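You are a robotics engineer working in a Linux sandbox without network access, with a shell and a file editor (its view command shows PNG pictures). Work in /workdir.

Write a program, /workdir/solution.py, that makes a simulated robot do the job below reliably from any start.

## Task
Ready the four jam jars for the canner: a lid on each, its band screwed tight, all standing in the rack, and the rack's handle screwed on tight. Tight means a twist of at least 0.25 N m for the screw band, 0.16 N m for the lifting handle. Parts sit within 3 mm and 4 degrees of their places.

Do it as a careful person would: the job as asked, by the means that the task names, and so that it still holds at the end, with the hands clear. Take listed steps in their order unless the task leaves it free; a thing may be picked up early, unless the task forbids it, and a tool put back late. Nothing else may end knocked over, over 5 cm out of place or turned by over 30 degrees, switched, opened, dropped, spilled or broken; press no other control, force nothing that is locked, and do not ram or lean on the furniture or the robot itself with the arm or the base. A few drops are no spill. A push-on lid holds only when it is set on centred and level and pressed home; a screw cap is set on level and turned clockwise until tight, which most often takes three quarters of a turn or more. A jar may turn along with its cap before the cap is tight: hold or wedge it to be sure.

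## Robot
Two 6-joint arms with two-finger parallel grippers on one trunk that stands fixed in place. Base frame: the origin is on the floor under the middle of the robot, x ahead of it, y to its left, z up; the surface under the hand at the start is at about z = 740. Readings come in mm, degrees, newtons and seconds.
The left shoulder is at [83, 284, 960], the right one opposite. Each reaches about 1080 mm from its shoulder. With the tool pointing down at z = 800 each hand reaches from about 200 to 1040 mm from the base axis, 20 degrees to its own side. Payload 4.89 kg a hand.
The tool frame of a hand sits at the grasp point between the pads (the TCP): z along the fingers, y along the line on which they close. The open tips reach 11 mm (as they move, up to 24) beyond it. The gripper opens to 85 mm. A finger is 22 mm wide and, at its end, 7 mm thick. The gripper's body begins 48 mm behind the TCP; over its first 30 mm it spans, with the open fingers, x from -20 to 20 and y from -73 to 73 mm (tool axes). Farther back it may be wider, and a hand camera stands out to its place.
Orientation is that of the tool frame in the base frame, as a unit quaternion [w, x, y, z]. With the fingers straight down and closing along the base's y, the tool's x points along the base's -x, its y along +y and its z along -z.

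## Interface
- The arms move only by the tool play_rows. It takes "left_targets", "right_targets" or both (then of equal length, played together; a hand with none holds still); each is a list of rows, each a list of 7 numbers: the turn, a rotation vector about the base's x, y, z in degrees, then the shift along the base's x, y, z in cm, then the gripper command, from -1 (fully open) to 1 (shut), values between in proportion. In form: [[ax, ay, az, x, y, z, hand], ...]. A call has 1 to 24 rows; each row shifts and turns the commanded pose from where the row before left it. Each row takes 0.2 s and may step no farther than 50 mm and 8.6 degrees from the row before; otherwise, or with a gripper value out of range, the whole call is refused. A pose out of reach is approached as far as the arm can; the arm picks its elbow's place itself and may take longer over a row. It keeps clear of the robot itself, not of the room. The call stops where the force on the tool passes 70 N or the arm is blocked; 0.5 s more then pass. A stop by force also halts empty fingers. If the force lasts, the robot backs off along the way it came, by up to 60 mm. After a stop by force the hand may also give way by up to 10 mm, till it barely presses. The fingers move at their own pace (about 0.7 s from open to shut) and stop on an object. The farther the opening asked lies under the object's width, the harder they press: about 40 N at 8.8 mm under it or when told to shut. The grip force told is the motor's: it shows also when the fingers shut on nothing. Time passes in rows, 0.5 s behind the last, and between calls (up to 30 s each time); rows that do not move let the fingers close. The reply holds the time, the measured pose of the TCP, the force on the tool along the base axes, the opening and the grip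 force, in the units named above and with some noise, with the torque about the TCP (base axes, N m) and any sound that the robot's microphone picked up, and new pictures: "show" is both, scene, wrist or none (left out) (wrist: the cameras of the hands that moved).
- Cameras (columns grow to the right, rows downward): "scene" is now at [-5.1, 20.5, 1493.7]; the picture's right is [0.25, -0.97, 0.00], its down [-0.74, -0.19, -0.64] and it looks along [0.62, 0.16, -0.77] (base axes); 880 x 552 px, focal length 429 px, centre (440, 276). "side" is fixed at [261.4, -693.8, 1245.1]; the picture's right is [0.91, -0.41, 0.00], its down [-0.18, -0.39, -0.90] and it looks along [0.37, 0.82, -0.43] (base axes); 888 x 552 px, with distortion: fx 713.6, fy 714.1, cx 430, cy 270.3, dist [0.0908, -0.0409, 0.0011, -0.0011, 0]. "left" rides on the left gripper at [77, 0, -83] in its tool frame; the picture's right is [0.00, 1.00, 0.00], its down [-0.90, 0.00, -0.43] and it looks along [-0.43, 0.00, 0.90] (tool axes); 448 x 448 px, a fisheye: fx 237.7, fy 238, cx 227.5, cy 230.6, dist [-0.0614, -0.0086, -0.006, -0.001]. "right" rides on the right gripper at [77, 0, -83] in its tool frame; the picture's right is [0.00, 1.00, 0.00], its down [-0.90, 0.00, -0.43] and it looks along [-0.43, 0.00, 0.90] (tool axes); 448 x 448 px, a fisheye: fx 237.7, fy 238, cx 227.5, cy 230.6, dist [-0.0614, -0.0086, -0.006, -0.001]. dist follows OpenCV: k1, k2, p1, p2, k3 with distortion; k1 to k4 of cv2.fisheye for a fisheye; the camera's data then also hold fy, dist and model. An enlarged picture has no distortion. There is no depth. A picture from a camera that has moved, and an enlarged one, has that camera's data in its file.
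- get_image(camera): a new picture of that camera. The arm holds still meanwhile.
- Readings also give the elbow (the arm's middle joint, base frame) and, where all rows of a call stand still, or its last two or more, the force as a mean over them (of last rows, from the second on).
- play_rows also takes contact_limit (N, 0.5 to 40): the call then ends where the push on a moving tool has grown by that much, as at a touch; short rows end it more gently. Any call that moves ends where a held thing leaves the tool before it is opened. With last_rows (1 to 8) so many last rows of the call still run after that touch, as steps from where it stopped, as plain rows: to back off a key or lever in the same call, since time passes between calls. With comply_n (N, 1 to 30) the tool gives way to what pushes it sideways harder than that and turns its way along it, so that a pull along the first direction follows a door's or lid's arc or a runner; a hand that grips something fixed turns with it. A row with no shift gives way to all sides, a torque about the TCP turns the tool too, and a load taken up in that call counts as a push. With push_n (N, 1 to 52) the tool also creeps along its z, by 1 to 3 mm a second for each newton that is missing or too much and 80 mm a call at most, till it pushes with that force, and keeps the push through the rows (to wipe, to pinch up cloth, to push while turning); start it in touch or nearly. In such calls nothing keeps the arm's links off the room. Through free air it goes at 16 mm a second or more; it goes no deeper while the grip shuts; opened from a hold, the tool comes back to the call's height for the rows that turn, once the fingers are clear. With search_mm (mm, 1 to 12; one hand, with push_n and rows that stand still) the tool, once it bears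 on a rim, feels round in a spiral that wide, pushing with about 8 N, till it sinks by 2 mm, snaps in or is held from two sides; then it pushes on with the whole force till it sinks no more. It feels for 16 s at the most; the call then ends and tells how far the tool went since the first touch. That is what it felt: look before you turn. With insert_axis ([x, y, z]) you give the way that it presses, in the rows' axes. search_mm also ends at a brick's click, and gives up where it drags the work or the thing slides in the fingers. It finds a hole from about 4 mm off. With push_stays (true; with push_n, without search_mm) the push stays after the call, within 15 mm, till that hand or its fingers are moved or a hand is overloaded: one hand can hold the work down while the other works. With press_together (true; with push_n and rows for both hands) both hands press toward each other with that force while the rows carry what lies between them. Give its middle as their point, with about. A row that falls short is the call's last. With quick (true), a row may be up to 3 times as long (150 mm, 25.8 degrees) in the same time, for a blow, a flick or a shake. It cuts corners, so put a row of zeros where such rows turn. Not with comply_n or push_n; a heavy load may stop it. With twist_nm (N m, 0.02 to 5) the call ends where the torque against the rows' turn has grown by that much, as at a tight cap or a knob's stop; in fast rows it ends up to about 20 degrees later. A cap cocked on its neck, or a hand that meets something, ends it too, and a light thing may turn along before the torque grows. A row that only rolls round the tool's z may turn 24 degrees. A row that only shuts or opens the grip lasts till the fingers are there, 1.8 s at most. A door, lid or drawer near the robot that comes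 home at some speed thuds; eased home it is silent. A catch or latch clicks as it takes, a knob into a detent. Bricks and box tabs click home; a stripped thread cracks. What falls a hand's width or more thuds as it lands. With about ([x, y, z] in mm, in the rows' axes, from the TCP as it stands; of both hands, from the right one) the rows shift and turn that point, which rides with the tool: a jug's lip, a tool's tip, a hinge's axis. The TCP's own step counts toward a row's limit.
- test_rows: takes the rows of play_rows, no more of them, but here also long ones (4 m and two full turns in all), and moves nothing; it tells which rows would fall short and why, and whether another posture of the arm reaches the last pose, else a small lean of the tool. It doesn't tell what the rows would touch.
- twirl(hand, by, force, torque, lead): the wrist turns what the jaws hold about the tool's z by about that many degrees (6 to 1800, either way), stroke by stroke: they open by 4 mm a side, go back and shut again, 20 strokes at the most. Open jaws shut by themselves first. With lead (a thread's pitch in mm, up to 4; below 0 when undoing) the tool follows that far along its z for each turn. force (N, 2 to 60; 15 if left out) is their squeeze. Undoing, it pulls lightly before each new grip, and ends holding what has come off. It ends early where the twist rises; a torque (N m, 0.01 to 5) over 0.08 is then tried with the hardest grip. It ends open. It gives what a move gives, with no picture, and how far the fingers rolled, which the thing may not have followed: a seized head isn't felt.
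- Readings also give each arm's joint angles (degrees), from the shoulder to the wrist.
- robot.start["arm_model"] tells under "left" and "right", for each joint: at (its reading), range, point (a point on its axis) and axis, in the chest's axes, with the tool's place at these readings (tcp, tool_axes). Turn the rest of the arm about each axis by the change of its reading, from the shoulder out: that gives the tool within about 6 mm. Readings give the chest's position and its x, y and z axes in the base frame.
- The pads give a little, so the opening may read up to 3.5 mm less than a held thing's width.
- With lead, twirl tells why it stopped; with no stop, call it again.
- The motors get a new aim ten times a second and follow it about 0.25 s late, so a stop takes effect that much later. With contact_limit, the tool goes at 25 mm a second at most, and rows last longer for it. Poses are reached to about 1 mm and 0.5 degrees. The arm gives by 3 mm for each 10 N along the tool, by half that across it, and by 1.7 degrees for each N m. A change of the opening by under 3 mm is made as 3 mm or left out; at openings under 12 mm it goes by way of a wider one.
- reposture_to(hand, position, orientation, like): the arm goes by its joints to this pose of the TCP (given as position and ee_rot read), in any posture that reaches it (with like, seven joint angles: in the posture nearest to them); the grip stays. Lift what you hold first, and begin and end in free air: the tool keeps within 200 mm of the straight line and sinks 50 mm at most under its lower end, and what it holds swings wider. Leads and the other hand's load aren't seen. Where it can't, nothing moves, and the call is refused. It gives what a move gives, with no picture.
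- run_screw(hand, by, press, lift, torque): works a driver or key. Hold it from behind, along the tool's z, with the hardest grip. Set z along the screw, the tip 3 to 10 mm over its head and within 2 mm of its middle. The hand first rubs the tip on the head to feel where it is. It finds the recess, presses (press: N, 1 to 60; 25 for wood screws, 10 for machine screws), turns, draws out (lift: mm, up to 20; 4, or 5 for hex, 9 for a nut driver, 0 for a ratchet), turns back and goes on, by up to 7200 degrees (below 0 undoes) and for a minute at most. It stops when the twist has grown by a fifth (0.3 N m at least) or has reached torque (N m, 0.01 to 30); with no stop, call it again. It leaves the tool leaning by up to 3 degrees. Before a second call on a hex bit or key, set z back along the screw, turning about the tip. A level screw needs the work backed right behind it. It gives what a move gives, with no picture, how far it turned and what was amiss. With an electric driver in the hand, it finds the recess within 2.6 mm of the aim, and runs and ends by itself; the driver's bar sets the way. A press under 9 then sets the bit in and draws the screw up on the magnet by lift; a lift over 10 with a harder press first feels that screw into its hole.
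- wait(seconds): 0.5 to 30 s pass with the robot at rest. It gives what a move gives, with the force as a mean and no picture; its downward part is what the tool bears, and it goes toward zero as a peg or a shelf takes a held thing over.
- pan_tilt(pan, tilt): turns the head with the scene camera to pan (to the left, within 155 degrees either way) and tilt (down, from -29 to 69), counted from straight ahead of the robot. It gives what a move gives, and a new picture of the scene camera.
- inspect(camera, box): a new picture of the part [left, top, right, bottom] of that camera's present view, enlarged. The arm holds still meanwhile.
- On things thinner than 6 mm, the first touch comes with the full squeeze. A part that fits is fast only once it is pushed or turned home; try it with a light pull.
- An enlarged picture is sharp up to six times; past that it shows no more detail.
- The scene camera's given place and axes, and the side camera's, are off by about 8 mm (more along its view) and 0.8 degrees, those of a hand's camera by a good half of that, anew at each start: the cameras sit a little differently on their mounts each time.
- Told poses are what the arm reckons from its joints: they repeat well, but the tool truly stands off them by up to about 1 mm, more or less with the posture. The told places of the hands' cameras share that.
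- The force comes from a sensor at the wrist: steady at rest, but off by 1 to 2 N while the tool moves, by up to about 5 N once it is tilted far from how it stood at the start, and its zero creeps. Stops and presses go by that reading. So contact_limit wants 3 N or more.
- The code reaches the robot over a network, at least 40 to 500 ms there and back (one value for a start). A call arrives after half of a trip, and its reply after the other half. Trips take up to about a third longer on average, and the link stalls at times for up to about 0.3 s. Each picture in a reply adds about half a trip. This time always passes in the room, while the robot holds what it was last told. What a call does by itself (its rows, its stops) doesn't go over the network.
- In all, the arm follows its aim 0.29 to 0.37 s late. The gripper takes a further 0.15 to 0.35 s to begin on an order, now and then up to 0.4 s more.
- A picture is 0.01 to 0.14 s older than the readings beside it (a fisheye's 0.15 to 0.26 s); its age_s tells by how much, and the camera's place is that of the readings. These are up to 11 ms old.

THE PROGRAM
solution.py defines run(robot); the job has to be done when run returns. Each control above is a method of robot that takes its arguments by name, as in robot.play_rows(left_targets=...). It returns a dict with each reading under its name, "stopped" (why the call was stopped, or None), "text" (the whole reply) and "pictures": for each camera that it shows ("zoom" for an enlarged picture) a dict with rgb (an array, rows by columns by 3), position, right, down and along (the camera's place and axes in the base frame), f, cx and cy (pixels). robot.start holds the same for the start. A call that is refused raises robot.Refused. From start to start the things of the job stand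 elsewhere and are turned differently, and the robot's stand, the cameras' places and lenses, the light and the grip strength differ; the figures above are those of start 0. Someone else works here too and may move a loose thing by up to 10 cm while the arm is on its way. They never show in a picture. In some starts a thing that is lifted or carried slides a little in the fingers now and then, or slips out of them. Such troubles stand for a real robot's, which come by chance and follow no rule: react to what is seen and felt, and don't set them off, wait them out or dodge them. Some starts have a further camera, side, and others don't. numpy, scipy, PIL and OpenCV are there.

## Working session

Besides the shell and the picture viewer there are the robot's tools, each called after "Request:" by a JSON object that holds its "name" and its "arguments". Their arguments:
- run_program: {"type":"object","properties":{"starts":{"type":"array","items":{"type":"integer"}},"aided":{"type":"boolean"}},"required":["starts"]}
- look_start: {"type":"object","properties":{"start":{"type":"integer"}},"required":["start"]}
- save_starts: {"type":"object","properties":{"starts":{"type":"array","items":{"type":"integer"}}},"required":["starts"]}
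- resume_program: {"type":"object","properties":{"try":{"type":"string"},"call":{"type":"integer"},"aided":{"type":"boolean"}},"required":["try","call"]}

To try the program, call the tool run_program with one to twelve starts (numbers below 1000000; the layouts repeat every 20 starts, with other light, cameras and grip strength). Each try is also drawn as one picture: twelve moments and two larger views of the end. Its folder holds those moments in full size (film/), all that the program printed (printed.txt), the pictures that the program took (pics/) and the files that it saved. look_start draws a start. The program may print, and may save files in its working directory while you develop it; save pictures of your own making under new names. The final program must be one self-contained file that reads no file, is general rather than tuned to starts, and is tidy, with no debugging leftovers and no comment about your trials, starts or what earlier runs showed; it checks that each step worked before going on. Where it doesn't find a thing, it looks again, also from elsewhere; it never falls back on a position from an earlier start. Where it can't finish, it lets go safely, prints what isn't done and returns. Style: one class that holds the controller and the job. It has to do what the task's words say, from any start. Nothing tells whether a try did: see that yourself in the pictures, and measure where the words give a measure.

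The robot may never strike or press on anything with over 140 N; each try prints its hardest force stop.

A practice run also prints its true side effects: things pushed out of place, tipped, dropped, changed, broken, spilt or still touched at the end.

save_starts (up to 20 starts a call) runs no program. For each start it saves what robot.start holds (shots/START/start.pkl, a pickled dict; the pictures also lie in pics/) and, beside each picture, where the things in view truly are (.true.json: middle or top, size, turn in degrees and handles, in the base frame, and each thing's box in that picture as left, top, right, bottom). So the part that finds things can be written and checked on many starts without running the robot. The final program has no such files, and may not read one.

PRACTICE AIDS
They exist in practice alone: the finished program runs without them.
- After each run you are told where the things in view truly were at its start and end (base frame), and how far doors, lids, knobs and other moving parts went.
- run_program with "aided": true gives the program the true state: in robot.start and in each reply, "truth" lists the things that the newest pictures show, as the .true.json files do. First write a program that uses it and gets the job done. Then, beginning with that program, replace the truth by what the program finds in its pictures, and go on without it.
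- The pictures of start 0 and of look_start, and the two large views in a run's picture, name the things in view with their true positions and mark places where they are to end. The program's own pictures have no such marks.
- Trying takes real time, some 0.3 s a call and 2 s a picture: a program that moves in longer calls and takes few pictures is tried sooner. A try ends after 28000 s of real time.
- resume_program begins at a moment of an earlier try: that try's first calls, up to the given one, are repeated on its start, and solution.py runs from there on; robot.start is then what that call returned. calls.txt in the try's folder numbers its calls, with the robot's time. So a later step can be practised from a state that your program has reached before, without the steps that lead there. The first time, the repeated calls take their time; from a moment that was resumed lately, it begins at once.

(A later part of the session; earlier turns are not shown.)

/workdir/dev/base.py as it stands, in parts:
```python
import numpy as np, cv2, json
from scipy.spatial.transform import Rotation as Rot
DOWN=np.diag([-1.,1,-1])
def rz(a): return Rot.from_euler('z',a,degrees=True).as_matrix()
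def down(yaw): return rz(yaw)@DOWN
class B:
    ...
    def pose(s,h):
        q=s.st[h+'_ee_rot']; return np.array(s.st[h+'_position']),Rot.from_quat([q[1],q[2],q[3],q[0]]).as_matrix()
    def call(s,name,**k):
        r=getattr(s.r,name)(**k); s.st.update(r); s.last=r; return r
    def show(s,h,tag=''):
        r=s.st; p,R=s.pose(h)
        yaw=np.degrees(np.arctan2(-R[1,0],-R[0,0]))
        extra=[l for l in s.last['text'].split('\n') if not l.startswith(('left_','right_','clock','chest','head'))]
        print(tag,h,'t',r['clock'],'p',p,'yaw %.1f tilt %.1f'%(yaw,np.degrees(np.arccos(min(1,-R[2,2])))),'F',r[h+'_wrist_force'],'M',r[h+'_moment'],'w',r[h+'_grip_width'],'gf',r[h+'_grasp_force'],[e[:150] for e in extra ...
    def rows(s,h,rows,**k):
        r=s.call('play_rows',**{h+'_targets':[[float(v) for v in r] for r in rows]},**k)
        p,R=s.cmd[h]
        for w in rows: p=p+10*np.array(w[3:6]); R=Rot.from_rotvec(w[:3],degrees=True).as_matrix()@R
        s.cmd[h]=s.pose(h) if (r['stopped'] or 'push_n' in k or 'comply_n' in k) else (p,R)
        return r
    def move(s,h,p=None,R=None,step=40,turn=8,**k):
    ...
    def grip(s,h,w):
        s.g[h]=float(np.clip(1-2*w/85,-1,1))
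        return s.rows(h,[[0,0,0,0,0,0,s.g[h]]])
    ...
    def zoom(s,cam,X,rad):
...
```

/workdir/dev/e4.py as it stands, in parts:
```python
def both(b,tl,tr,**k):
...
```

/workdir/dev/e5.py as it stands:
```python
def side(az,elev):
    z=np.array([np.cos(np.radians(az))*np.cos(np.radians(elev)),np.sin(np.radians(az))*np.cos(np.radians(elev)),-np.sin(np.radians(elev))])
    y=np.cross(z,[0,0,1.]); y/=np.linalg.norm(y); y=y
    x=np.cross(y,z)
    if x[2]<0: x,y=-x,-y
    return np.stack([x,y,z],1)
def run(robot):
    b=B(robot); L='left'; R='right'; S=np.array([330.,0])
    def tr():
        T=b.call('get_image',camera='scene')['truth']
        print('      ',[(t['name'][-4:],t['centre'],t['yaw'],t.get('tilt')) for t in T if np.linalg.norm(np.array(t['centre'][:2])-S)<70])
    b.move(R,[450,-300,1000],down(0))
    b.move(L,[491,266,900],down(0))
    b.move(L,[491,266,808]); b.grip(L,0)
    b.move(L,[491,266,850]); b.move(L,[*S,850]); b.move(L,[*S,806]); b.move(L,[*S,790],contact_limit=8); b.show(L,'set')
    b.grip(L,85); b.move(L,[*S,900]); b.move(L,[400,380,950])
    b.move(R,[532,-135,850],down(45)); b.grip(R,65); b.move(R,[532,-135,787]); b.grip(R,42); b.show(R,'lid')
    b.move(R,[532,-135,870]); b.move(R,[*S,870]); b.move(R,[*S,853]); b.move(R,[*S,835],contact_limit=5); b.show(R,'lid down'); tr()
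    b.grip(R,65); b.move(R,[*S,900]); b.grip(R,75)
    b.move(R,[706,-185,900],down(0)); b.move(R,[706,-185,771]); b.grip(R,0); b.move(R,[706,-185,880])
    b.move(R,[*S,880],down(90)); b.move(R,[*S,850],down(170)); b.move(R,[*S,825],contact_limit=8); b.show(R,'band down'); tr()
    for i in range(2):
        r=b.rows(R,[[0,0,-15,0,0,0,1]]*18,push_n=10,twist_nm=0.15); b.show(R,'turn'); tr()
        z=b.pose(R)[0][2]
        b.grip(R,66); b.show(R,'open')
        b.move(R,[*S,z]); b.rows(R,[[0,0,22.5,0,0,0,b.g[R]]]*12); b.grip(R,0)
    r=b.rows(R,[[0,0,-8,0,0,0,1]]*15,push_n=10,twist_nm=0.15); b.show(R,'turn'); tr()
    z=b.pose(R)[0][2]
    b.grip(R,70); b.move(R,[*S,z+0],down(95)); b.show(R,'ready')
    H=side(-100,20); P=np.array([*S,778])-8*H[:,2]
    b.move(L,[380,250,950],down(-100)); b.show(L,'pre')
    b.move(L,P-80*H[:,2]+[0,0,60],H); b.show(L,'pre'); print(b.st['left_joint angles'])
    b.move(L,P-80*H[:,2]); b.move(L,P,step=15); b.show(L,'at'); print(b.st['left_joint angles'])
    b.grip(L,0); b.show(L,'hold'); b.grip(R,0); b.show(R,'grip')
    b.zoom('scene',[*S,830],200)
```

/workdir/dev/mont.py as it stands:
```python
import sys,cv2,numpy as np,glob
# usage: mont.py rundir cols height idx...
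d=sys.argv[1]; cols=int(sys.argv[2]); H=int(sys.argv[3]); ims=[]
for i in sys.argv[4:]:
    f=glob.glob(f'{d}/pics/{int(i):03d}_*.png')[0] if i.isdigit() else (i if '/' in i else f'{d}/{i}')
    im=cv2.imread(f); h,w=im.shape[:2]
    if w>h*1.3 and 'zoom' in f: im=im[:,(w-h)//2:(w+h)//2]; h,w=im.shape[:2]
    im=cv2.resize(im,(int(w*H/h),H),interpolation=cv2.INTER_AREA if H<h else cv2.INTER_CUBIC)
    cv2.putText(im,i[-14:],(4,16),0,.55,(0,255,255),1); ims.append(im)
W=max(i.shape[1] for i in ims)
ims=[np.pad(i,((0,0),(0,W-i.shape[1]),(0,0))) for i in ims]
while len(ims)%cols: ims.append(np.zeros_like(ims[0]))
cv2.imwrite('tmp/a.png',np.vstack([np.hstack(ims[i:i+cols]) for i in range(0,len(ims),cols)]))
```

```bash
cd /workdir; d=$(ls -d runs/* | tail -1); cat $d/printed.txt | cut -c1-260 | head -18; tail -1 $d/calls.txt; cp $(ls $d/pics/*zoom.png | tail -1) tmp/a.png
```

```text
set left t 15.3 p [330.    1.3 801.4] yaw -0.0 tilt 0.0 F [-0.3, -0.2, -1.9] M [0.03, -0.1, 0.02] w 56.0 gf 38.8 ["stopped in row 1 (left hand): the force on the tool changed by as much as was asked; the commanded pose now lies on the row's line, as far along 
lid right t 29.6 p [ 532.4 -134.7  787.2] yaw 45.1 tilt 0.3 F [-0.4, 0.4, -0.1] M [-0.05, -0.08, 0.01] w 48.0 gf 19.6 []
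lid down right t 36.8 p [330.    1.1 843. ] yaw 45.1 tilt 0.3 F [0.3, 0.0, -0.3] M [-0.02, -0.01, 0.01] w 48.0 gf 19.3 ["stopped in row 1 (right hand): the force on the tool changed by as much as was asked; the commanded pose now lies on the row's line, as far
       [(' lid', [329.0, 1.0, 822.0], -90.0, 1), (' jar', [329.0, 1.0, 781.0], -166.0, 0)]
band down right t 59.8 p [ 3.306e+02 -5.000e-01  8.389e+02] yaw 169.9 tilt 0.3 F [0.2, 0.3, 1.6] M [0.04, -0.04, -0.02] w 56.3 gf 39.5 ["stopped in row 1 (right hand): the force on the tool changed by as much as was asked; the commanded pose now lies on the ro
       [(' lid', [331.0, -1.0, 822.0], -90.0, 0), (' jar', [331.0, -1.0, 781.0], -166.0, 0), ('band', [331.0, -1.0, 826.0], -137.0, 0)]
turn right t 65.2 p [ 3.308e+02 -7.000e-01  8.359e+02] yaw -100.0 tilt 0.2 F [-0.9, -1.7, 8.3] M [-0.02, 0.15, 0.03] w 56.3 gf 39.5 []
       [(' lid', [331.0, -1.0, 822.0], -91.0, 0), (' jar', [331.0, 0.0, 781.0], -167.0, 0), ('band', [331.0, 0.0, 823.0], -47.0, 0)]
open right t 67.9 p [ 3.307e+02 -7.000e-01  8.359e+02] yaw -100.1 tilt 0.2 F [0.6, -0.3, 0.2] M [0.03, 0.09, -0.01] w 66.6 gf 0.0 []
turn right t 79.9 p [3.292e+02 5.000e-01 8.304e+02] yaw -100.0 tilt 0.2 F [-3.2, 1.2, 7.3] M [0.02, 0.04, 0.03] w 56.3 gf 39.7 []
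       [(' lid', [330.0, 2.0, 822.0], -106.0, 0), (' jar', [330.0, 2.0, 781.0], 179.0, 0), ('band', [330.0, 2.0, 820.0], 43.0, 0)]
open right t 82.6 p [3.291e+02 6.000e-01 8.304e+02] yaw -100.1 tilt 0.3 F [-0.3, 0.1, -0.9] M [-0.02, -0.08, 0.0] w 66.6 gf 0.0 []
turn right t 95.8 p [3.316e+02 3.000e-01 8.268e+02] yaw 50.2 tilt 0.3 F [-0.4, -1.1, 10.5] M [-0.01, -0.16, 0.08] w 56.0 gf 39.3 []
       [(' lid', [332.0, 1.0, 822.0], 156.0, 0), (' jar', [333.0, 2.0, 781.0], 80.0, 0), ('band', [333.0, 2.0, 820.0], -76.0, 0)]
ready right t 100.9 p [ 3.287e+02 -5.000e-01  8.226e+02] yaw 94.9 tilt 0.2 F [0.0, -0.1, -0.4] M [0.0, 0.0, -0.01] w 70.1 gf 0.2 []
pre left t 104.5 p [380.3 248.6 950.2] yaw -99.8 tilt 0.2 F [-0.6, 0.3, -0.5] M [-0.06, -0.07, 0.01] w 85.1 gf 0.0 []
pre left t 107.3 p [366.9 186.  919.4] yaw -152.3 tilt 37.3 F [0.6, -0.3, -0.3] M [0.03, 0.03, -0.01] w 85.1 gf 0.0 ["left hand out of reach, approached as far as the arm can: row 9 (row 9: the arm would meet the robot's body; short by 3.0 mm and 3.0 degrees)"
[2.6, -18.5, 0.0, 159.2, 172.3, 69.3, -148.9]
55 116.6 s inspect
```

View /workdir/tmp/a.png

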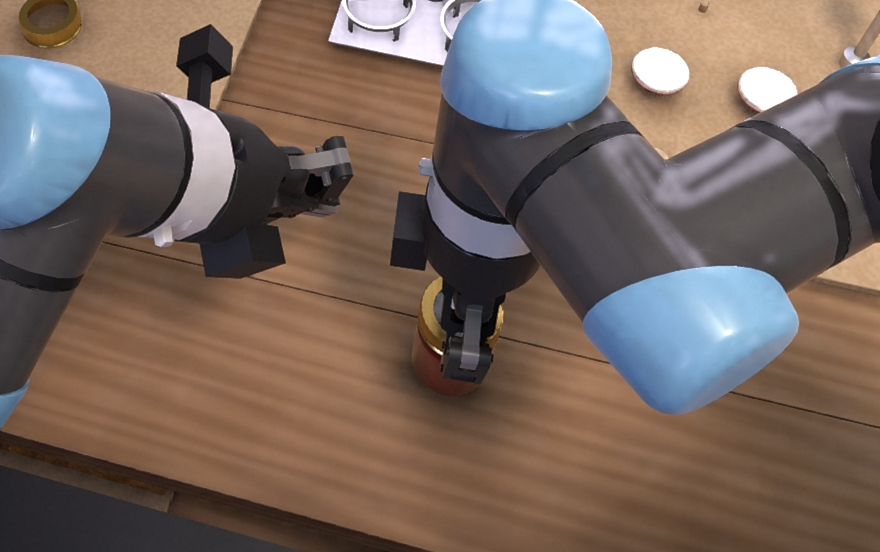

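```bash
cd /workdir; sed -n 44,50p runs/007_start0/calls.txt; sed -i 's/^import numpy as np, cv2, json/import numpy as np, cv2, json\nnp.set_printoptions(suppress=True,precision=2)/' dev/base.py; python3 - <<'E'
s=open('dev/e5.py').read()
s=s[:s.index("    b.move(R,[450,-300,1000]")]+'''    b.g[R]=1-2*70/85; S=np.array([328.7,0.])
    b.move(R,[*S,833]); b.show(R,'up')
    H=side(-100,20); P=np.array([*S,778])-8*H[:,2]
    b.move(L,[380,250,950],down(80)); b.show(L,'pre')
    b.move(L,P-80*H[:,2]+[0,0,60],H); b.show(L,'pre'); print(b.st['left_joint angles'])
    b.move(L,P-80*H[:,2]); b.move(L,P,step=15); b.show(L,'at'); print(b.st['left_joint angles'])
    b.grip(L,0); b.show(L,'hold'); b.grip(R,0); b.show(R,'grip')
    b.zoom('scene',[*S,830],200)
    b.zoom('left',[*S,800],60)
    tr()
    for i in range(22):
        r=b.rows(R,[[0,0,-1,0,0,0,1]]*3); print(i,'yaw %.1f'%np.degrees(np.arctan2(-b.pose(R)[1][1,0],-b.pose(R)[1][0,0])),r['right_moment'][2],r['left_moment'][2],r['right_wrist_force'],r['stopped'],[l for l in r['text'].split('\\n') if 'sound' in l or 'hear' in l or 'crack' in l])
        if r['stopped']: break
        if i%4==3: tr()
'''
open('dev/e6.py','w').write(s)
E
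cat dev/base.py dev/e6.py > solution.py
```

```text
44 95.8 s play_rows
45 96.2 s get_image
46 98.7 s play_rows
47 100.9 s play_rows
48 104.5 s play_rows
49 107.3 s play_rows
50 108.7 s play_rows
```

Request:
{"name": "resume_program", "arguments": {"try": "007_start0", "call": 47, "aided": true}}

```text
start 0: the program ran to its end; ended at 159 s after 39 calls; force stops 0; side effects: jj jar2 is still touched; jj band3 is still touched; picture: runs/008_start0/film.png
truly, at the start (base frame, mm): canning rack middle [683.0, 73.0, 756.0], turned 179.0 degrees; jam jar middle [479.0, 579.0, 790.0], turned -28.0 degrees; jar lid middle [532.0, -135.0, 766.0], turned -90.0 degrees; jam jar middle [749.0, 424.0, 790.0], turned 97.0 degrees; jar lid middle [532.0, -225.0, 766.0], turned -90.0 degrees; jam jar middle [491.0, 266.0, 790.0], turned -162.0 degrees; jar lid middle [622.0, -135.0, 766.0], turned -90.0 degrees; jam jar middle [724.0, 549.0, 790.0], turned 29.0 degrees; jar lid middle [622.0, -225.0, 766.0], turned -90.0 degrees; screw band middle [554.0, 418.0, 758.0], turned 82.0 degrees; screw band middle [684.0, 221.0, 756.0], turned 45.0 degrees; screw band middle [455.0, -173.0, 757.0], turned -5.0 degrees; screw band middle [706.0, -185.0, 758.0], turned 53.0 degrees; lifting handle middle [686.0, -305.0, 810.0], turned -122.0 degrees; jar board middle [617.0, 407.0, 744.0], turned -91.0 degrees; lid board middle [622.0, -225.0, 750.0], turned -90.0 degrees
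truly, at the end (base frame, mm): canning rack middle [683.0, 73.0, 756.0], turned 179.0 degrees; jam jar middle [479.0, 579.0, 790.0], turned -28.0 degrees; jar lid middle [328.0, 2.0, 822.0], turned 142.0 degrees; jam jar middle [749.0, 424.0, 790.0], turned 97.0 degrees; jar lid middle [532.0, -225.0, 766.0], turned -90.0 degrees; jam jar middle [329.0, 2.0, 781.0], turned 69.0 degrees; jar lid middle [622.0, -135.0, 766.0], turned -90.0 degrees; jam jar middle [724.0, 549.0, 790.0], turned 29.0 degrees; jar lid middle [622.0, -225.0, 766.0], turned -90.0 degrees; screw band middle [554.0, 418.0, 758.0], turned 82.0 degrees; screw band middle [684.0, 221.0, 756.0], turned 45.0 degrees; screw band middle [455.0, -173.0, 757.0], turned -5.0 degrees; screw band middle [329.0, 2.0, 820.0], turned -99.0 degrees; lifting handle middle [686.0, -305.0, 810.0], turned -122.0 degrees; lid board middle [622.0, -225.0, 750.0], turned -90.0 degrees; roof board middle [397.0, -220.0, 448.0], turned -90.0 degrees
0.2 250.2 950. ] yaw 80.3 tilt 0.2 F [-0.3, 0.0, -0.8] M [-0.01, -0.02, 0.01] w 85.1 gf 0.1 []
pre left t 108.3 p [343.2  81.7 867.9] yaw 79.2 tilt 69.8 F [1.1, -3.4, 1.4] M [0.35, -0.03, -0.22] w 85.1 gf 0.0 []
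[-3.4, 13.2, 0.0, 146.8, 127.5, 24.2, 54.8]
at left t 112.0 p [329.2   7.8 780.9] yaw 80.1 tilt 69.9 F [0.8, -3.6, 1.5] M [0.37, -0.04, -0.17] w 85.1 gf 0.0 []
[9.6, 46.8, 0.0, 144.1, 189.8, 20.1, 88.9]
hold left t 114.6 p [329.4   8.2 781.2] yaw 79.9 tilt 70.1 F [0.7, -4.3, 4.8] M [0.38, -0.04, -0.22] w 55.7 gf 39.8 []
grip right t 116.8 p [328.4  -0.5 833.1] yaw 94.9 tilt 0.4 F [-2.4, -0.6, -0.5] M [-0.02, 0.04, 0.02] w 56.3 gf 39.6 []
       [(' lid', [327.0, 2.0, 822.0], 154.0, 0), (' jar', [328.0, 2.0, 781.0], 78.0, 0), ('band', [328.0, 2.0, 820.0], -78.0, 0)]
0 yaw 92.4 0.33 -0.44 [-3.0, -1.7, -0.6] None []
1 yaw 89.5 0.45 -0.53 [-3.1, -1.3, -0.9] None []
2 yaw 87.0 0.66 -0.74 [-4.5, -2.7, 0.8] None []
3 yaw 84.4 0.86 -0.98 [-3.8, -2.1, -0.6] None []
       [(' lid', [327.0, 1.0, 822.0], 152.0, 0), (' jar', [328.0, 1.0, 781.0], 77.0, 0), ('band', [328.0, 1.0, 820.0], -86.0, 0)]
4 yaw 81.8 0.98 -1.12 [-4.6, -4.5, 1.4] None []
5 yaw 79.0 1.22 -1.3 [-6.5, -2.4, 0.5] None []
6 yaw 75.6 1.1 -1.19 [-2.9, -0.6, 0.2] None []
7 yaw 73.0 1.24 -1.34 [-4.5, 1.8, -0.6] None []
       [(' lid', [327.0, 1.0, 822.0], 145.0, 0), (' jar', [327.0, 1.0, 781.0], 71.0, 0), ('band', [328.0, 1.0, 820.0], -95.0, 0)]
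8 yaw 70.2 1.33 -1.42 [-4.4, 0.5, -0.5] None []
9 yaw 66.9 1.09 -1.31 [-6.2, -1.6, 0.7] None []
10 yaw 63.5 0.84 -1.08 [-3.7, -1.1, -0.5] None []
11 yaw 60.3 0.74 -0.93 [-4.0, 1.5, -0.4] None []
       [(' lid', [327.0, 2.0, 822.0], 143.0, 0), (' jar', [328.0, 2.0, 781.0], 70.0, 0), ('band', [328.0, 2.0, 820.0], -97.0, 0)]
12 yaw 56.9 0.6 -0.78 [-4.4, 2.4, -0.3] None []
13 yaw 53.7 0.37 -0.55 [-5.3, 1.9, -0.2] None []
14 yaw 51.1 0.78 -0.85 [-4.5, 1.8, 0.1] None []
15 yaw 48.8 1.13 -1.17 [-4.7, 1.0, -0.2] None []
       [(' lid', [328.0, 3.0, 822.0], 143.0, 0), (' jar', [328.0, 3.0, 781.0], 69.0, 0), ('band', [329.0, 3.0, 820.0], -98.0, 0)]
16 yaw 46.3 1.35 -1.43 [-6.8, 1.5, -0.6] None []
17 yaw 42.8 1.12 -1.27 [-5.2, 2.0, -0.2] None []
18 yaw 39.6 0.94 -1.12 [-4.3, 2.8, -0.1] None []
19 yaw 36.4 0.77 -1.0 [-5.7, 2.6, -1.1] None []
       [(' lid', [328.0, 2.0, 822.0], 142.0, 0), (' jar', [328.0, 2.0, 781.0], 69.0, 0), ('band', [328.0, 2.0, 820.0], -99.0, 0)]
20 yaw 33.0 0.68 -0.88 [-3.7, 2.7, -0.3] None []
21 yaw 29.5 0.38 -0.6 [-5.2, 5.2, -0.1] None []
```

```bash
cd /workdir; d=$(ls -d runs/* | tail -1); cat $d/printed.txt | cut -c1-260 | head -24; tail -1 $d/calls.txt; cp $(ls $d/pics/*zoom.png | head -1) tmp/a.png
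```

```text
up right t 102.1 p [328.6  -0.6 832.9] yaw 94.8 tilt 0.2 F [-0.4, 0.4, -0.6] M [-0.06, -0.08, -0.01] w 70.1 gf 0.0 []
pre left t 105.4 p [380.2 250.2 950. ] yaw 80.3 tilt 0.2 F [-0.3, 0.0, -0.8] M [-0.01, -0.02, 0.01] w 85.1 gf 0.1 []
pre left t 108.3 p [343.2  81.7 867.9] yaw 79.2 tilt 69.8 F [1.1, -3.4, 1.4] M [0.35, -0.03, -0.22] w 85.1 gf 0.0 []
[-3.4, 13.2, 0.0, 146.8, 127.5, 24.2, 54.8]
at left t 112.0 p [329.2   7.8 780.9] yaw 80.1 tilt 69.9 F [0.8, -3.6, 1.5] M [0.37, -0.04, -0.17] w 85.1 gf 0.0 []
[9.6, 46.8, 0.0, 144.1, 189.8, 20.1, 88.9]
hold left t 114.6 p [329.4   8.2 781.2] yaw 79.9 tilt 70.1 F [0.7, -4.3, 4.8] M [0.38, -0.04, -0.22] w 55.7 gf 39.8 []
grip right t 116.8 p [328.4  -0.5 833.1] yaw 94.9 tilt 0.4 F [-2.4, -0.6, -0.5] M [-0.02, 0.04, 0.02] w 56.3 gf 39.6 []
       [(' lid', [327.0, 2.0, 822.0], 154.0, 0), (' jar', [328.0, 2.0, 781.0], 78.0, 0), ('band', [328.0, 2.0, 820.0], -78.0, 0)]
0 yaw 92.4 0.33 -0.44 [-3.0, -1.7, -0.6] None []
1 yaw 89.5 0.45 -0.53 [-3.1, -1.3, -0.9] None []
2 yaw 87.0 0.66 -0.74 [-4.5, -2.7, 0.8] None []
3 yaw 84.4 0.86 -0.98 [-3.8, -2.1, -0.6] None []
       [(' lid', [327.0, 1.0, 822.0], 152.0, 0), (' jar', [328.0, 1.0, 781.0], 77.0, 0), ('band', [328.0, 1.0, 820.0], -86.0, 0)]
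4 yaw 81.8 0.98 -1.12 [-4.6, -4.5, 1.4] None []
5 yaw 79.0 1.22 -1.3 [-6.5, -2.4, 0.5] None []
6 yaw 75.6 1.1 -1.19 [-2.9, -0.6, 0.2] None []
7 yaw 73.0 1.24 -1.34 [-4.5, 1.8, -0.6] None []
       [(' lid', [327.0, 1.0, 822.0], 145.0, 0), (' jar', [327.0, 1.0, 781.0], 71.0, 0), ('band', [328.0, 1.0, 820.0], -95.0, 0)]
8 yaw 70.2 1.33 -1.42 [-4.4, 0.5, -0.5] None []
9 yaw 66.9 1.09 -1.31 [-6.2, -1.6, 0.7] None []
10 yaw 63.5 0.84 -1.08 [-3.7, -1.1, -0.5] None []
11 yaw 60.3 0.74 -0.93 [-4.0, 1.5, -0.4] None []
       [(' lid', [327.0, 2.0, 822.0], 143.0, 0), (' jar', [328.0, 2.0, 781.0], 70.0, 0), ('band', [328.0, 2.0, 820.0], -97.0, 0)]
86 158.5 s play_rows
```

View /workdir/tmp/a.png

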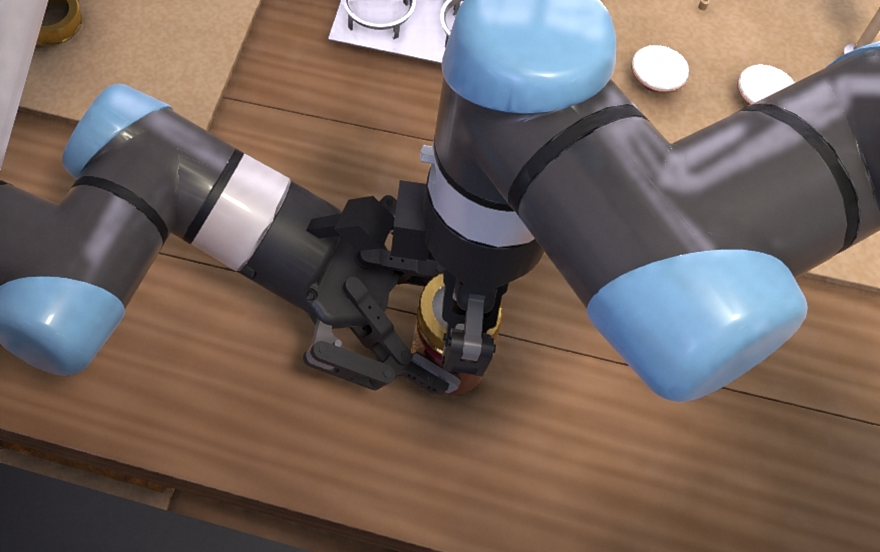

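```bash
cd /workdir
cat > dev/e7.py <<'E'
def run(robot):
    b=B(robot); L='left'; R='right'; S=np.array([683.,73])
    def tr():
        T=b.call('get_image',camera='scene')['truth']
        print('      ',[(t['name'][-4:],t['centre'],t['yaw'],t.get('tilt')) for t in T if np.linalg.norm(np.array(t['centre'][:2])-S)<70])
    b.move(L,[450,400,1000],down(0))
    # gripper shape, seen along x and y of the tool by the side camera
    P=np.array([480,-220,1000.]); d=P+[0,0,70]-robot.start['pictures']['side']['position']; az=np.degrees(np.arctan2(d[1],d[0]))
    el=np.degrees(np.arctan2(-d[2],np.hypot(d[0],d[1])))
    T=Rot.from_rotvec(el*np.array([-np.sin(np.radians(az)),np.cos(np.radians(az)),0]),degrees=True).as_matrix()
    for k,(yaw,w) in enumerate(((az,85),(az,45),(az-90,45))):
        b.move(R,P,T@down(yaw)); b.grip(R,w); b.show(R,'shape'); print(b.st['right_ee_rot']); b.zoom('side',P-80*(T@down(yaw))[:,2],125)
    b.grip(R,60)
    b.move(R,[686,-305,960],down(0)); b.zoom(R,[686,-305,830],70)
    b.move(R,[686,-305,876]); b.grip(R,0); b.show(R,'grip')
    b.move(R,[686,-305,925]); b.move(R,[*S,925],down(90)); b.move(R,[*S,915],down(170)); b.zoom(R,[*S,830],70); b.zoom('side',[*S,780],40); tr()
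    b.move(R,[*S,875],contact_limit=6); b.show(R,'down'); tr()
    for j in range(6):
        for i in range(3):
            r=b.rows(R,[[0,0,-10,0,0,0,1]]*9,push_n=8,twist_nm=0.1); b.show(R,'turn'); tr()
            if r['stopped']: break
        if r['stopped']: break
        p=b.pose(R)[0]
        b.grip(R,45); b.rows(R,[[0,0,22.5,0,0,.025,b.g[R]]]*12); b.show(R,'back'); b.grip(R,0); b.show(R,'grip')
    for i in range(8):
        r=b.rows(R,[[0,0,-1,0,0,0,1]]*3,push_n=15); b.show(R,'tight')
        if i%2: tr()
    b.zoom('side',[*S,780],40)
E
cat dev/base.py dev/e7.py > solution.py
```

```text
(no output)
```

Request:
{"name": "run_program", "arguments": {"starts": [0], "aided": true}}

```text
start 0: the program ran to its end; ended at 120 s after 72 calls; force stops 0; side effects: jj handle is still touched; picture: runs/009_start0/film.png
truly, at the start (base frame, mm): canning rack middle [683.0, 73.0, 756.0], turned 179.0 degrees; jam jar middle [479.0, 579.0, 790.0], turned -28.0 degrees; jar lid middle [532.0, -135.0, 766.0], turned -90.0 degrees; jam jar middle [749.0, 424.0, 790.0], turned 97.0 degrees; jar lid middle [532.0, -225.0, 766.0], turned -90.0 degrees; jam jar middle [491.0, 266.0, 790.0], turned -162.0 degrees; jar lid middle [622.0, -135.0, 766.0], turned -90.0 degrees; jam jar middle [724.0, 549.0, 790.0], turned 29.0 degrees; jar lid middle [622.0, -225.0, 766.0], turned -90.0 degrees; screw band middle [554.0, 418.0, 758.0], turned 82.0 degrees; screw band middle [684.0, 221.0, 756.0], turned 45.0 degrees; screw band middle [455.0, -173.0, 757.0], turned -5.0 degrees; screw band middle [706.0, -185.0, 758.0], turned 53.0 degrees; lifting handle middle [686.0, -305.0, 810.0], turned -122.0 degrees; jar board middle [617.0, 407.0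, 744.0], turned -91.0 degrees; lid board middle [622.0, -225.0, 750.0], turned -90.0 degrees
truly, at the end (base frame, mm): canning rack middle [683.0, 74.0, 756.0], turned 179.0 degrees; jam jar middle [479.0, 579.0, 790.0], turned -28.0 degrees; jar lid middle [532.0, -135.0, 766.0], turned -90.0 degrees; jam jar middle [749.0, 424.0, 790.0], turned 97.0 degrees; jar lid middle [532.0, -225.0, 766.0], turned -90.0 degrees; jam jar middle [491.0, 266.0, 790.0], turned -162.0 degrees; jar lid middle [622.0, -135.0, 766.0], turned -90.0 degrees; jam jar middle [724.0, 549.0, 790.0], turned 29.0 degrees; jar lid middle [622.0, -225.0, 766.0], turned -90.0 degrees; screw band middle [554.0, 418.0, 758.0], turned 82.0 degrees; screw band middle [684.0, 221.0, 756.0], turned 45.0 degrees; screw band middle [455.0, -173.0, 757.0], turned -5.0 degrees; screw band middle [706.0, -185.0, 758.0], turned 53.0 degrees; lifting handle middle [684.0, 74.0, 822.0], turned 48.0 degrees; canning leaflet middle [892.0, 90.0, 873.0], turned -90.0 degrees; jar board middle [617.0, 407.0, 744.0], turned -91.0 degrees
3.8 885.5] yaw -100.0 tilt 0.1 F [-1.2, 1.6, 6.4] M [0.0, 0.08, 0.02] w 31.4 gf 40.1 []
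       [('rack', [683.0, 73.0, 756.0], 179.0, 0), ('ndle', [683.0, 73.0, 823.0], -43.0, 0)]
back right t 90.8 p [683.6  72.8 883.5] yaw 170.1 tilt 0.3 F [0.3, -0.1, -0.8] M [0.01, 0.02, -0.01] w 45.1 gf 0.1 []
grip right t 93.3 p [683.7  73.2 883.8] yaw 169.9 tilt 0.2 F [0.6, 0.3, -0.5] M [-0.02, 0.04, -0.01] w 31.4 gf 39.7 []
turn right t 96.1 p [683.2  72.8 883.5] yaw 80.0 tilt 0.2 F [-2.2, -1.8, 9.1] M [-0.06, 0.17, 0.03] w 31.4 gf 40.0 []
       [('rack', [683.0, 73.0, 756.0], 179.0, 0), ('ndle', [683.0, 74.0, 822.0], -133.0, 0)]
turn right t 99.6 p [682.9  73.7 883.2] yaw -9.9 tilt 0.2 F [-5.2, -0.6, 7.3] M [0.03, 0.09, 0.01] w 31.4 gf 40.3 []
       [('rack', [683.0, 73.0, 756.0], 179.0, 0), ('ndle', [683.0, 73.0, 822.0], 137.0, 0)]
turn right t 102.9 p [683.2  74.1 883. ] yaw -82.0 tilt 0.3 F [-0.2, -0.1, 0.2] M [0.08, -0.01, -0.17] w 31.4 gf 40.5 ['stopped in row 9 (right hand): the torque grew by the amount asked; the commanded pose is now the measured one']
       [('rack', [683.0, 73.0, 756.0], 179.0, 0), ('ndle', [683.0, 73.0, 822.0], 65.0, 0)]
tight right t 105.0 p [683.3  74.2 882.9] yaw -84.1 tilt 0.3 F [-2.5, -2.9, 18.4] M [0.0, 0.29, 0.19] w 31.4 gf 40.1 []
tight right t 106.6 p [683.4  74.2 882.9] yaw -87.1 tilt 0.3 F [-2.5, -2.4, 15.2] M [-0.03, 0.13, 0.22] w 31.4 gf 39.9 []
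       [('rack', [683.0, 73.0, 756.0], 179.0, 0), ('ndle', [683.0, 74.0, 822.0], 60.0, 0)]
tight right t 108.8 p [683.4  74.2 882.9] yaw -90.2 tilt 0.3 F [-2.2, -2.3, 14.9] M [-0.03, 0.21, 0.24] w 31.4 gf 40.2 []
tight right t 110.5 p [683.4  74.2 882.9] yaw -92.9 tilt 0.3 F [-2.6, -1.8, 15.0] M [-0.11, 0.13, 0.26] w 31.4 gf 40.2 []
       [('rack', [683.0, 74.0, 756.0], 179.0, 0), ('ndle', [683.0, 74.0, 822.0], 54.0, 0)]
tight right t 112.7 p [683.6  74.  882.7] yaw -95.9 tilt 0.2 F [-2.3, -2.0, 14.7] M [-0.07, 0.16, 0.28] w 31.4 gf 39.9 []
tight right t 114.3 p [683.6  74.  882.7] yaw -98.9 tilt 0.2 F [-2.2, -2.1, 15.1] M [-0.07, 0.17, 0.27] w 31.4 gf 39.5 []
       [('rack', [683.0, 74.0, 756.0], 179.0, 0), ('ndle', [683.0, 74.0, 822.0], 48.0, 0)]
tight right t 116.6 p [683.6  74.1 882.4] yaw -101.6 tilt 0.3 F [-2.1, -2.5, 14.3] M [-0.02, 0.17, 0.54] w 31.7 gf 39.9 []
tight right t 118.4 p [683.6  74.5 882.2] yaw -104.4 tilt 0.4 F [-2.1, 0.0, 15.1] M [-0.09, 0.13, 0.59] w 31.7 gf 39.7 []
       [('rack', [683.0, 74.0, 756.0], 179.0, 0), ('ndle', [684.0, 74.0, 822.0], 48.0, 0)]
```

```bash
cd /workdir; d=$(ls -d runs/* | tail -1); cat $d/printed.txt | cut -c1-150 | head -30; tail -1 $d/calls.txt; python3 dev/mont.py $d 4 440 $(ls $d/pics/*zoom.png | xargs -n1 basename | cut -c1-3)
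```

```text
shape right t 6.0 p [ 480.2 -220.  1000.3] yaw 65.0 tilt 18.5 F [-1.8, -0.7, 0.4] M [0.09, -0.27, 0.06] w 85.1 gf 0.1 []
[-0.135, -0.53, 0.832, -0.087]
shape right t 10.0 p [ 480.2 -220.  1000.3] yaw 65.0 tilt 18.5 F [-1.9, -0.8, 0.4] M [0.11, -0.28, 0.05] w 45.1 gf 0.0 []
[-0.135, -0.53, 0.832, -0.087]
shape right t 15.4 p [ 480.  -219.8 1000.2] yaw -24.9 tilt 18.6 F [-1.5, -1.0, 0.3] M [0.13, -0.22, 0.01] w 45.1 gf 0.0 []
[-0.033, 0.213, 0.964, -0.158]
grip right t 24.7 p [ 686.2 -305.   876.4] yaw 0.0 tilt 0.3 F [-0.3, -0.2, 0.2] M [0.01, -0.04, 0.01] w 31.7 gf 40.0 []
       [('rack', [683.0, 73.0, 756.0], 179.0, 0), ('ndle', [684.0, 73.0, 849.0], 48.0, 0)]
down right t 37.5 p [683.2  73.4 891.4] yaw 169.8 tilt 0.3 F [-2.5, -1.2, -1.0] M [0.0, -0.01, -0.01] w 31.7 gf 39.9 ["stopped in row 2 (right hand): 
       [('rack', [683.0, 73.0, 757.0], 179.0, 0), ('ndle', [683.0, 73.0, 825.0], 48.0, 0)]
turn right t 41.4 p [683.2  73.5 890.9] yaw 80.0 tilt 0.2 F [-0.8, 2.4, 6.3] M [-0.15, 0.11, 0.05] w 31.7 gf 39.7 []
       [('rack', [683.0, 73.0, 756.0], 179.0, 0), ('ndle', [683.0, 73.0, 825.0], -42.0, 0)]
turn right t 44.9 p [683.4  73.2 890.7] yaw -9.9 tilt 0.1 F [-1.9, -0.8, 8.0] M [-0.09, 0.01, 0.03] w 31.7 gf 39.9 []
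       [('rack', [683.0, 73.0, 756.0], 179.0, 0), ('ndle', [683.0, 73.0, 825.0], -132.0, 0)]
turn right t 48.3 p [683.1  73.  890.4] yaw -99.9 tilt 0.2 F [-1.8, -0.6, 5.8] M [-0.07, 0.04, 0.02] w 31.7 gf 39.7 []
       [('rack', [683.0, 73.0, 756.0], 179.0, 0), ('ndle', [683.0, 73.0, 824.0], 138.0, 0)]
back right t 54.4 p [684.   73.2 889.1] yaw 170.2 tilt 0.1 F [-0.3, -0.7, 0.0] M [0.09, -0.06, 0.0] w 45.1 gf 0.0 []
grip right t 56.7 p [684.1  73.2 889.1] yaw 170.1 tilt 0.2 F [-0.4, -0.5, 0.0] M [0.04, -0.09, -0.01] w 31.7 gf 39.8 []
turn right t 59.5 p [683.2  72.9 888.7] yaw 80.0 tilt 0.2 F [-4.7, -2.2, 7.9] M [-0.05, 0.0, 0.04] w 31.7 gf 39.9 []
       [('rack', [683.0, 73.0, 756.0], 179.0, 0), ('ndle', [683.0, 74.0, 824.0], 48.0, 0)]
turn right t 62.9 p [682.6  73.4 888.4] yaw -10.0 tilt 0.2 F [-4.6, 0.4, 7.3] M [-0.07, 0.02, 0.01] w 31.7 gf 39.3 []
       [('rack', [683.0, 73.0, 756.0], 179.0, 0), ('ndle', [683.0, 73.0, 824.0], -42.0, 0)]
turn right t 66.2 p [683.5  74.1 888.4] yaw -100.1 tilt 0.1 F [-1.1, 2.1, 9.1] M [-0.17, 0.11, 0.04] w 31.7 gf 39.7 []
       [('rack', [683.0, 73.0, 756.0], 179.0, 0), ('ndle', [683.0, 73.0, 823.0], -133.0, 0)]
back right t 72.4 p [683.6  73.2 886.2] yaw 170.1 tilt 0.3 F [0.1, 0.1, -0.2] M [-0.03, 0.0, 0.0] w 45.1 gf 0.1 []
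grip right t 74.8 p [683.6  73.3 886.4] yaw 170.0 tilt 0.3 F [0.3, 1.1, 0.2] M [0.0, -0.01, -0.01] w 31.4 gf 40.1 []
turn right t 77.6 p [683.3  73.1 886.1] yaw 80.2 tilt 0.3 F [-1.8, -0.6, 7.4] M [-0.05, 0.0, 0.02] w 31.4 gf 39.4 []
       [('rack', [683.0, 73.0, 756.0], 179.0, 0), ('ndle', [683.0, 73.0, 823.0], 138.0, 0)]
turn right t 81.1 p [683.   73.6 885.8] yaw -9.9 tilt 0.2 F [-4.8, -1.7, 7.2] M [-0.07, 0.0, 0.02] w 31.4 gf 39.7 []
       [('rack', [683.0, 73.0, 756.0], 179.0, 0), ('ndle', [683.0, 74.0, 823.0], 47.0, 0)]
72 119.3 s inspect
```

View /workdir/tmp/a.png

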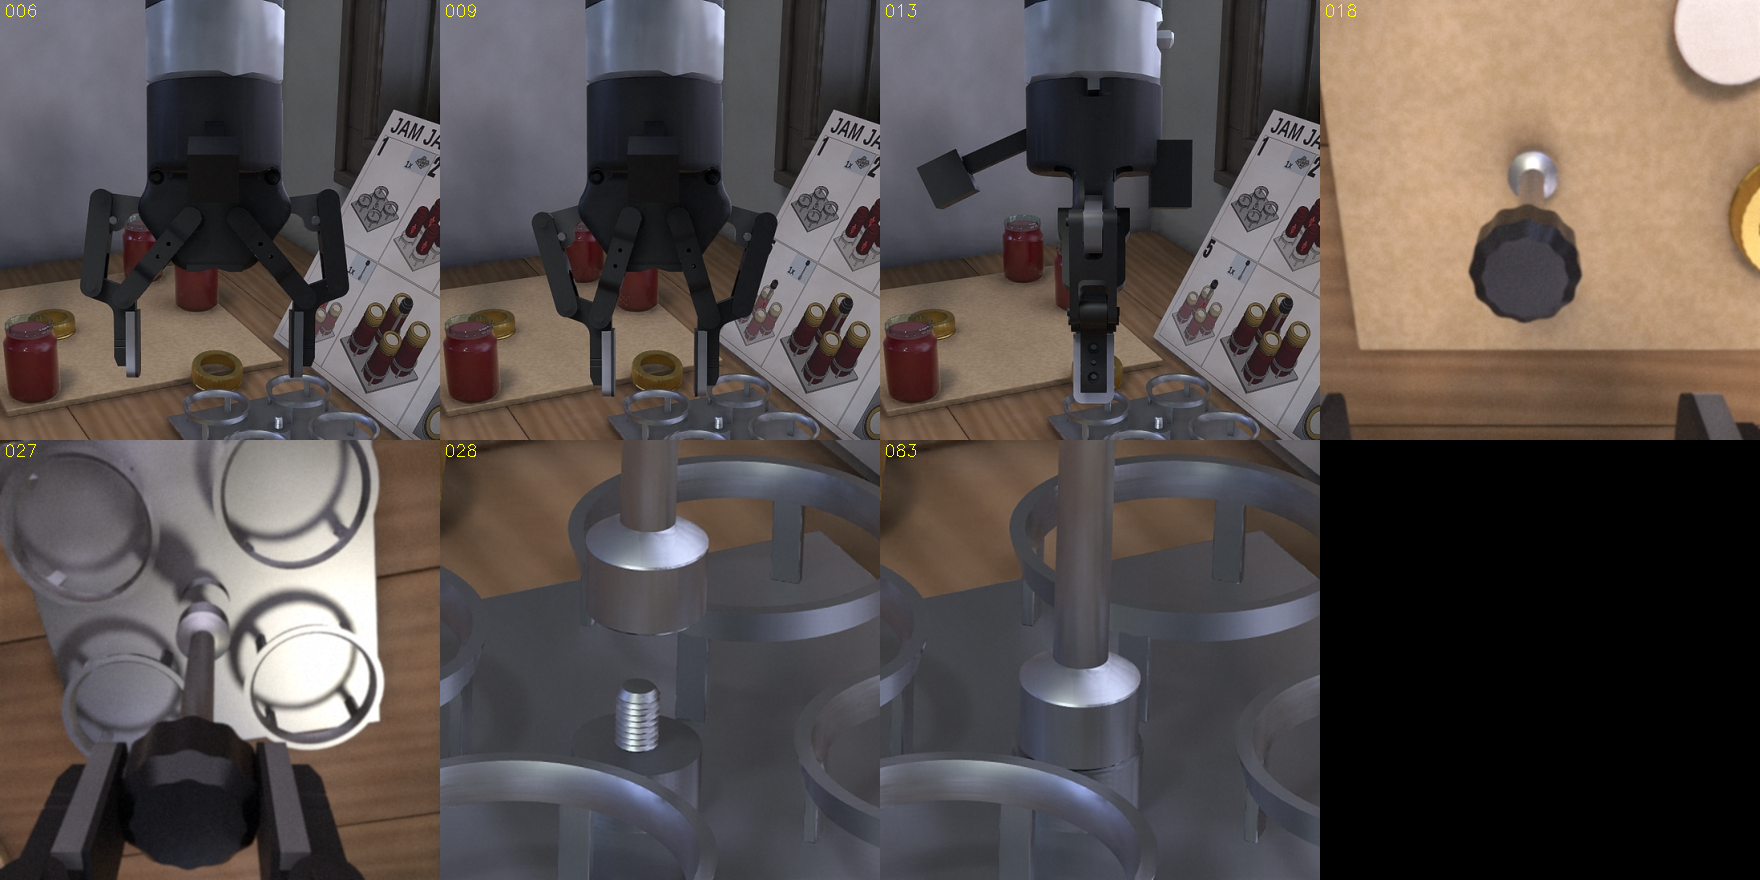

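```bash
cd /workdir
python3 - <<'E'
s=open('dev/e4.py').read()
s=s[:s.index('def run(robot)')]+'''def run(robot):
    import pickle
    b=B(robot); log=[]; rng=np.random.default_rng(1)
    def rec(tag,r):
        log.append((tag,{k:v for k,v in r.items()}))
        if r['stopped']: print(tag,r['stopped'][:80])
    def tl(yaw,t): return rz(yaw)@Rot.from_euler('y',t,degrees=True).as_matrix()@DOWN
    for x,yl,yr,z,yaw,t in [(520,430,-170,1030,0,0),(520,430,-170,1030,-110,0),(760,470,-130,1080,-110,0),(760,470,-130,1080,0,0),(760,470,-130,1080,110,0),(600,330,-260,1000,110,0),(520,430,-170,1030,110,0)]:
        r=both(b,([x,yl,z],tl(yaw,t)),([x,yr,z],tl(yaw,t)),show='wrist'); rec('survey',r)
    both(b,([450,450,1030],down(0)),([450,-350,1030],down(0)))
    T={}
    for t,r in log:
        for x in r['truth']: T[x['name'],tuple(x['centre'])]=x
    T=list(T.values()); lids=sorted([t for t in T if t['name']=='jar lid'],key=lambda t:-t['centre'][1]+t['centre'][0])
    base={'left':np.array([60,420.]),'right':np.array([60,-420.])}
    def look(h,t,z,yaw,rad,tag):
        c=np.array(t['centre']); d=c[:2]-base[h]; n=np.linalg.norm(d); p=base[h]+d*min(1,860/n)
        hd=np.degrees(np.arctan2(d[1],d[0]))+(9 if h=='left' else -9)
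        b.move(h,[*p,z],down(hd+yaw),step=48)
        r=b.rows(h,[[0,0,0,0,0,0,-1]],show='wrist'); r['thing']=t; r['hand']=h; b.st['_cam_'+h]=r['pictures'][h]
        r['pictures']['zoom']=b.zoom(h,c,rad)['pictures']['zoom']; rec(tag,r)
    for h in base:
        for t in T:
            rad={'jam jar':62,'screw band':48,'lifting handle':75,'canning rack':120}.get(t['name'])
            if rad and (t['centre'][1]>60)==(h=='left'): look(h,t,960 if 'handle' in t['name'] else 915,rng.uniform(-35,35),rad,'look')
        for yaw in (-110,0,110): look(h,lids[0],900,yaw,45,'calib')
        b.move(h,[450,450 if h=='left' else -350,1030],down(0))
    pickle.dump(log,open('log.pkl','wb'))
'''
open('dev/e8.py','w').write(s)
E
cat dev/base.py dev/e8.py > solution.py
```

```text
(no output)
```

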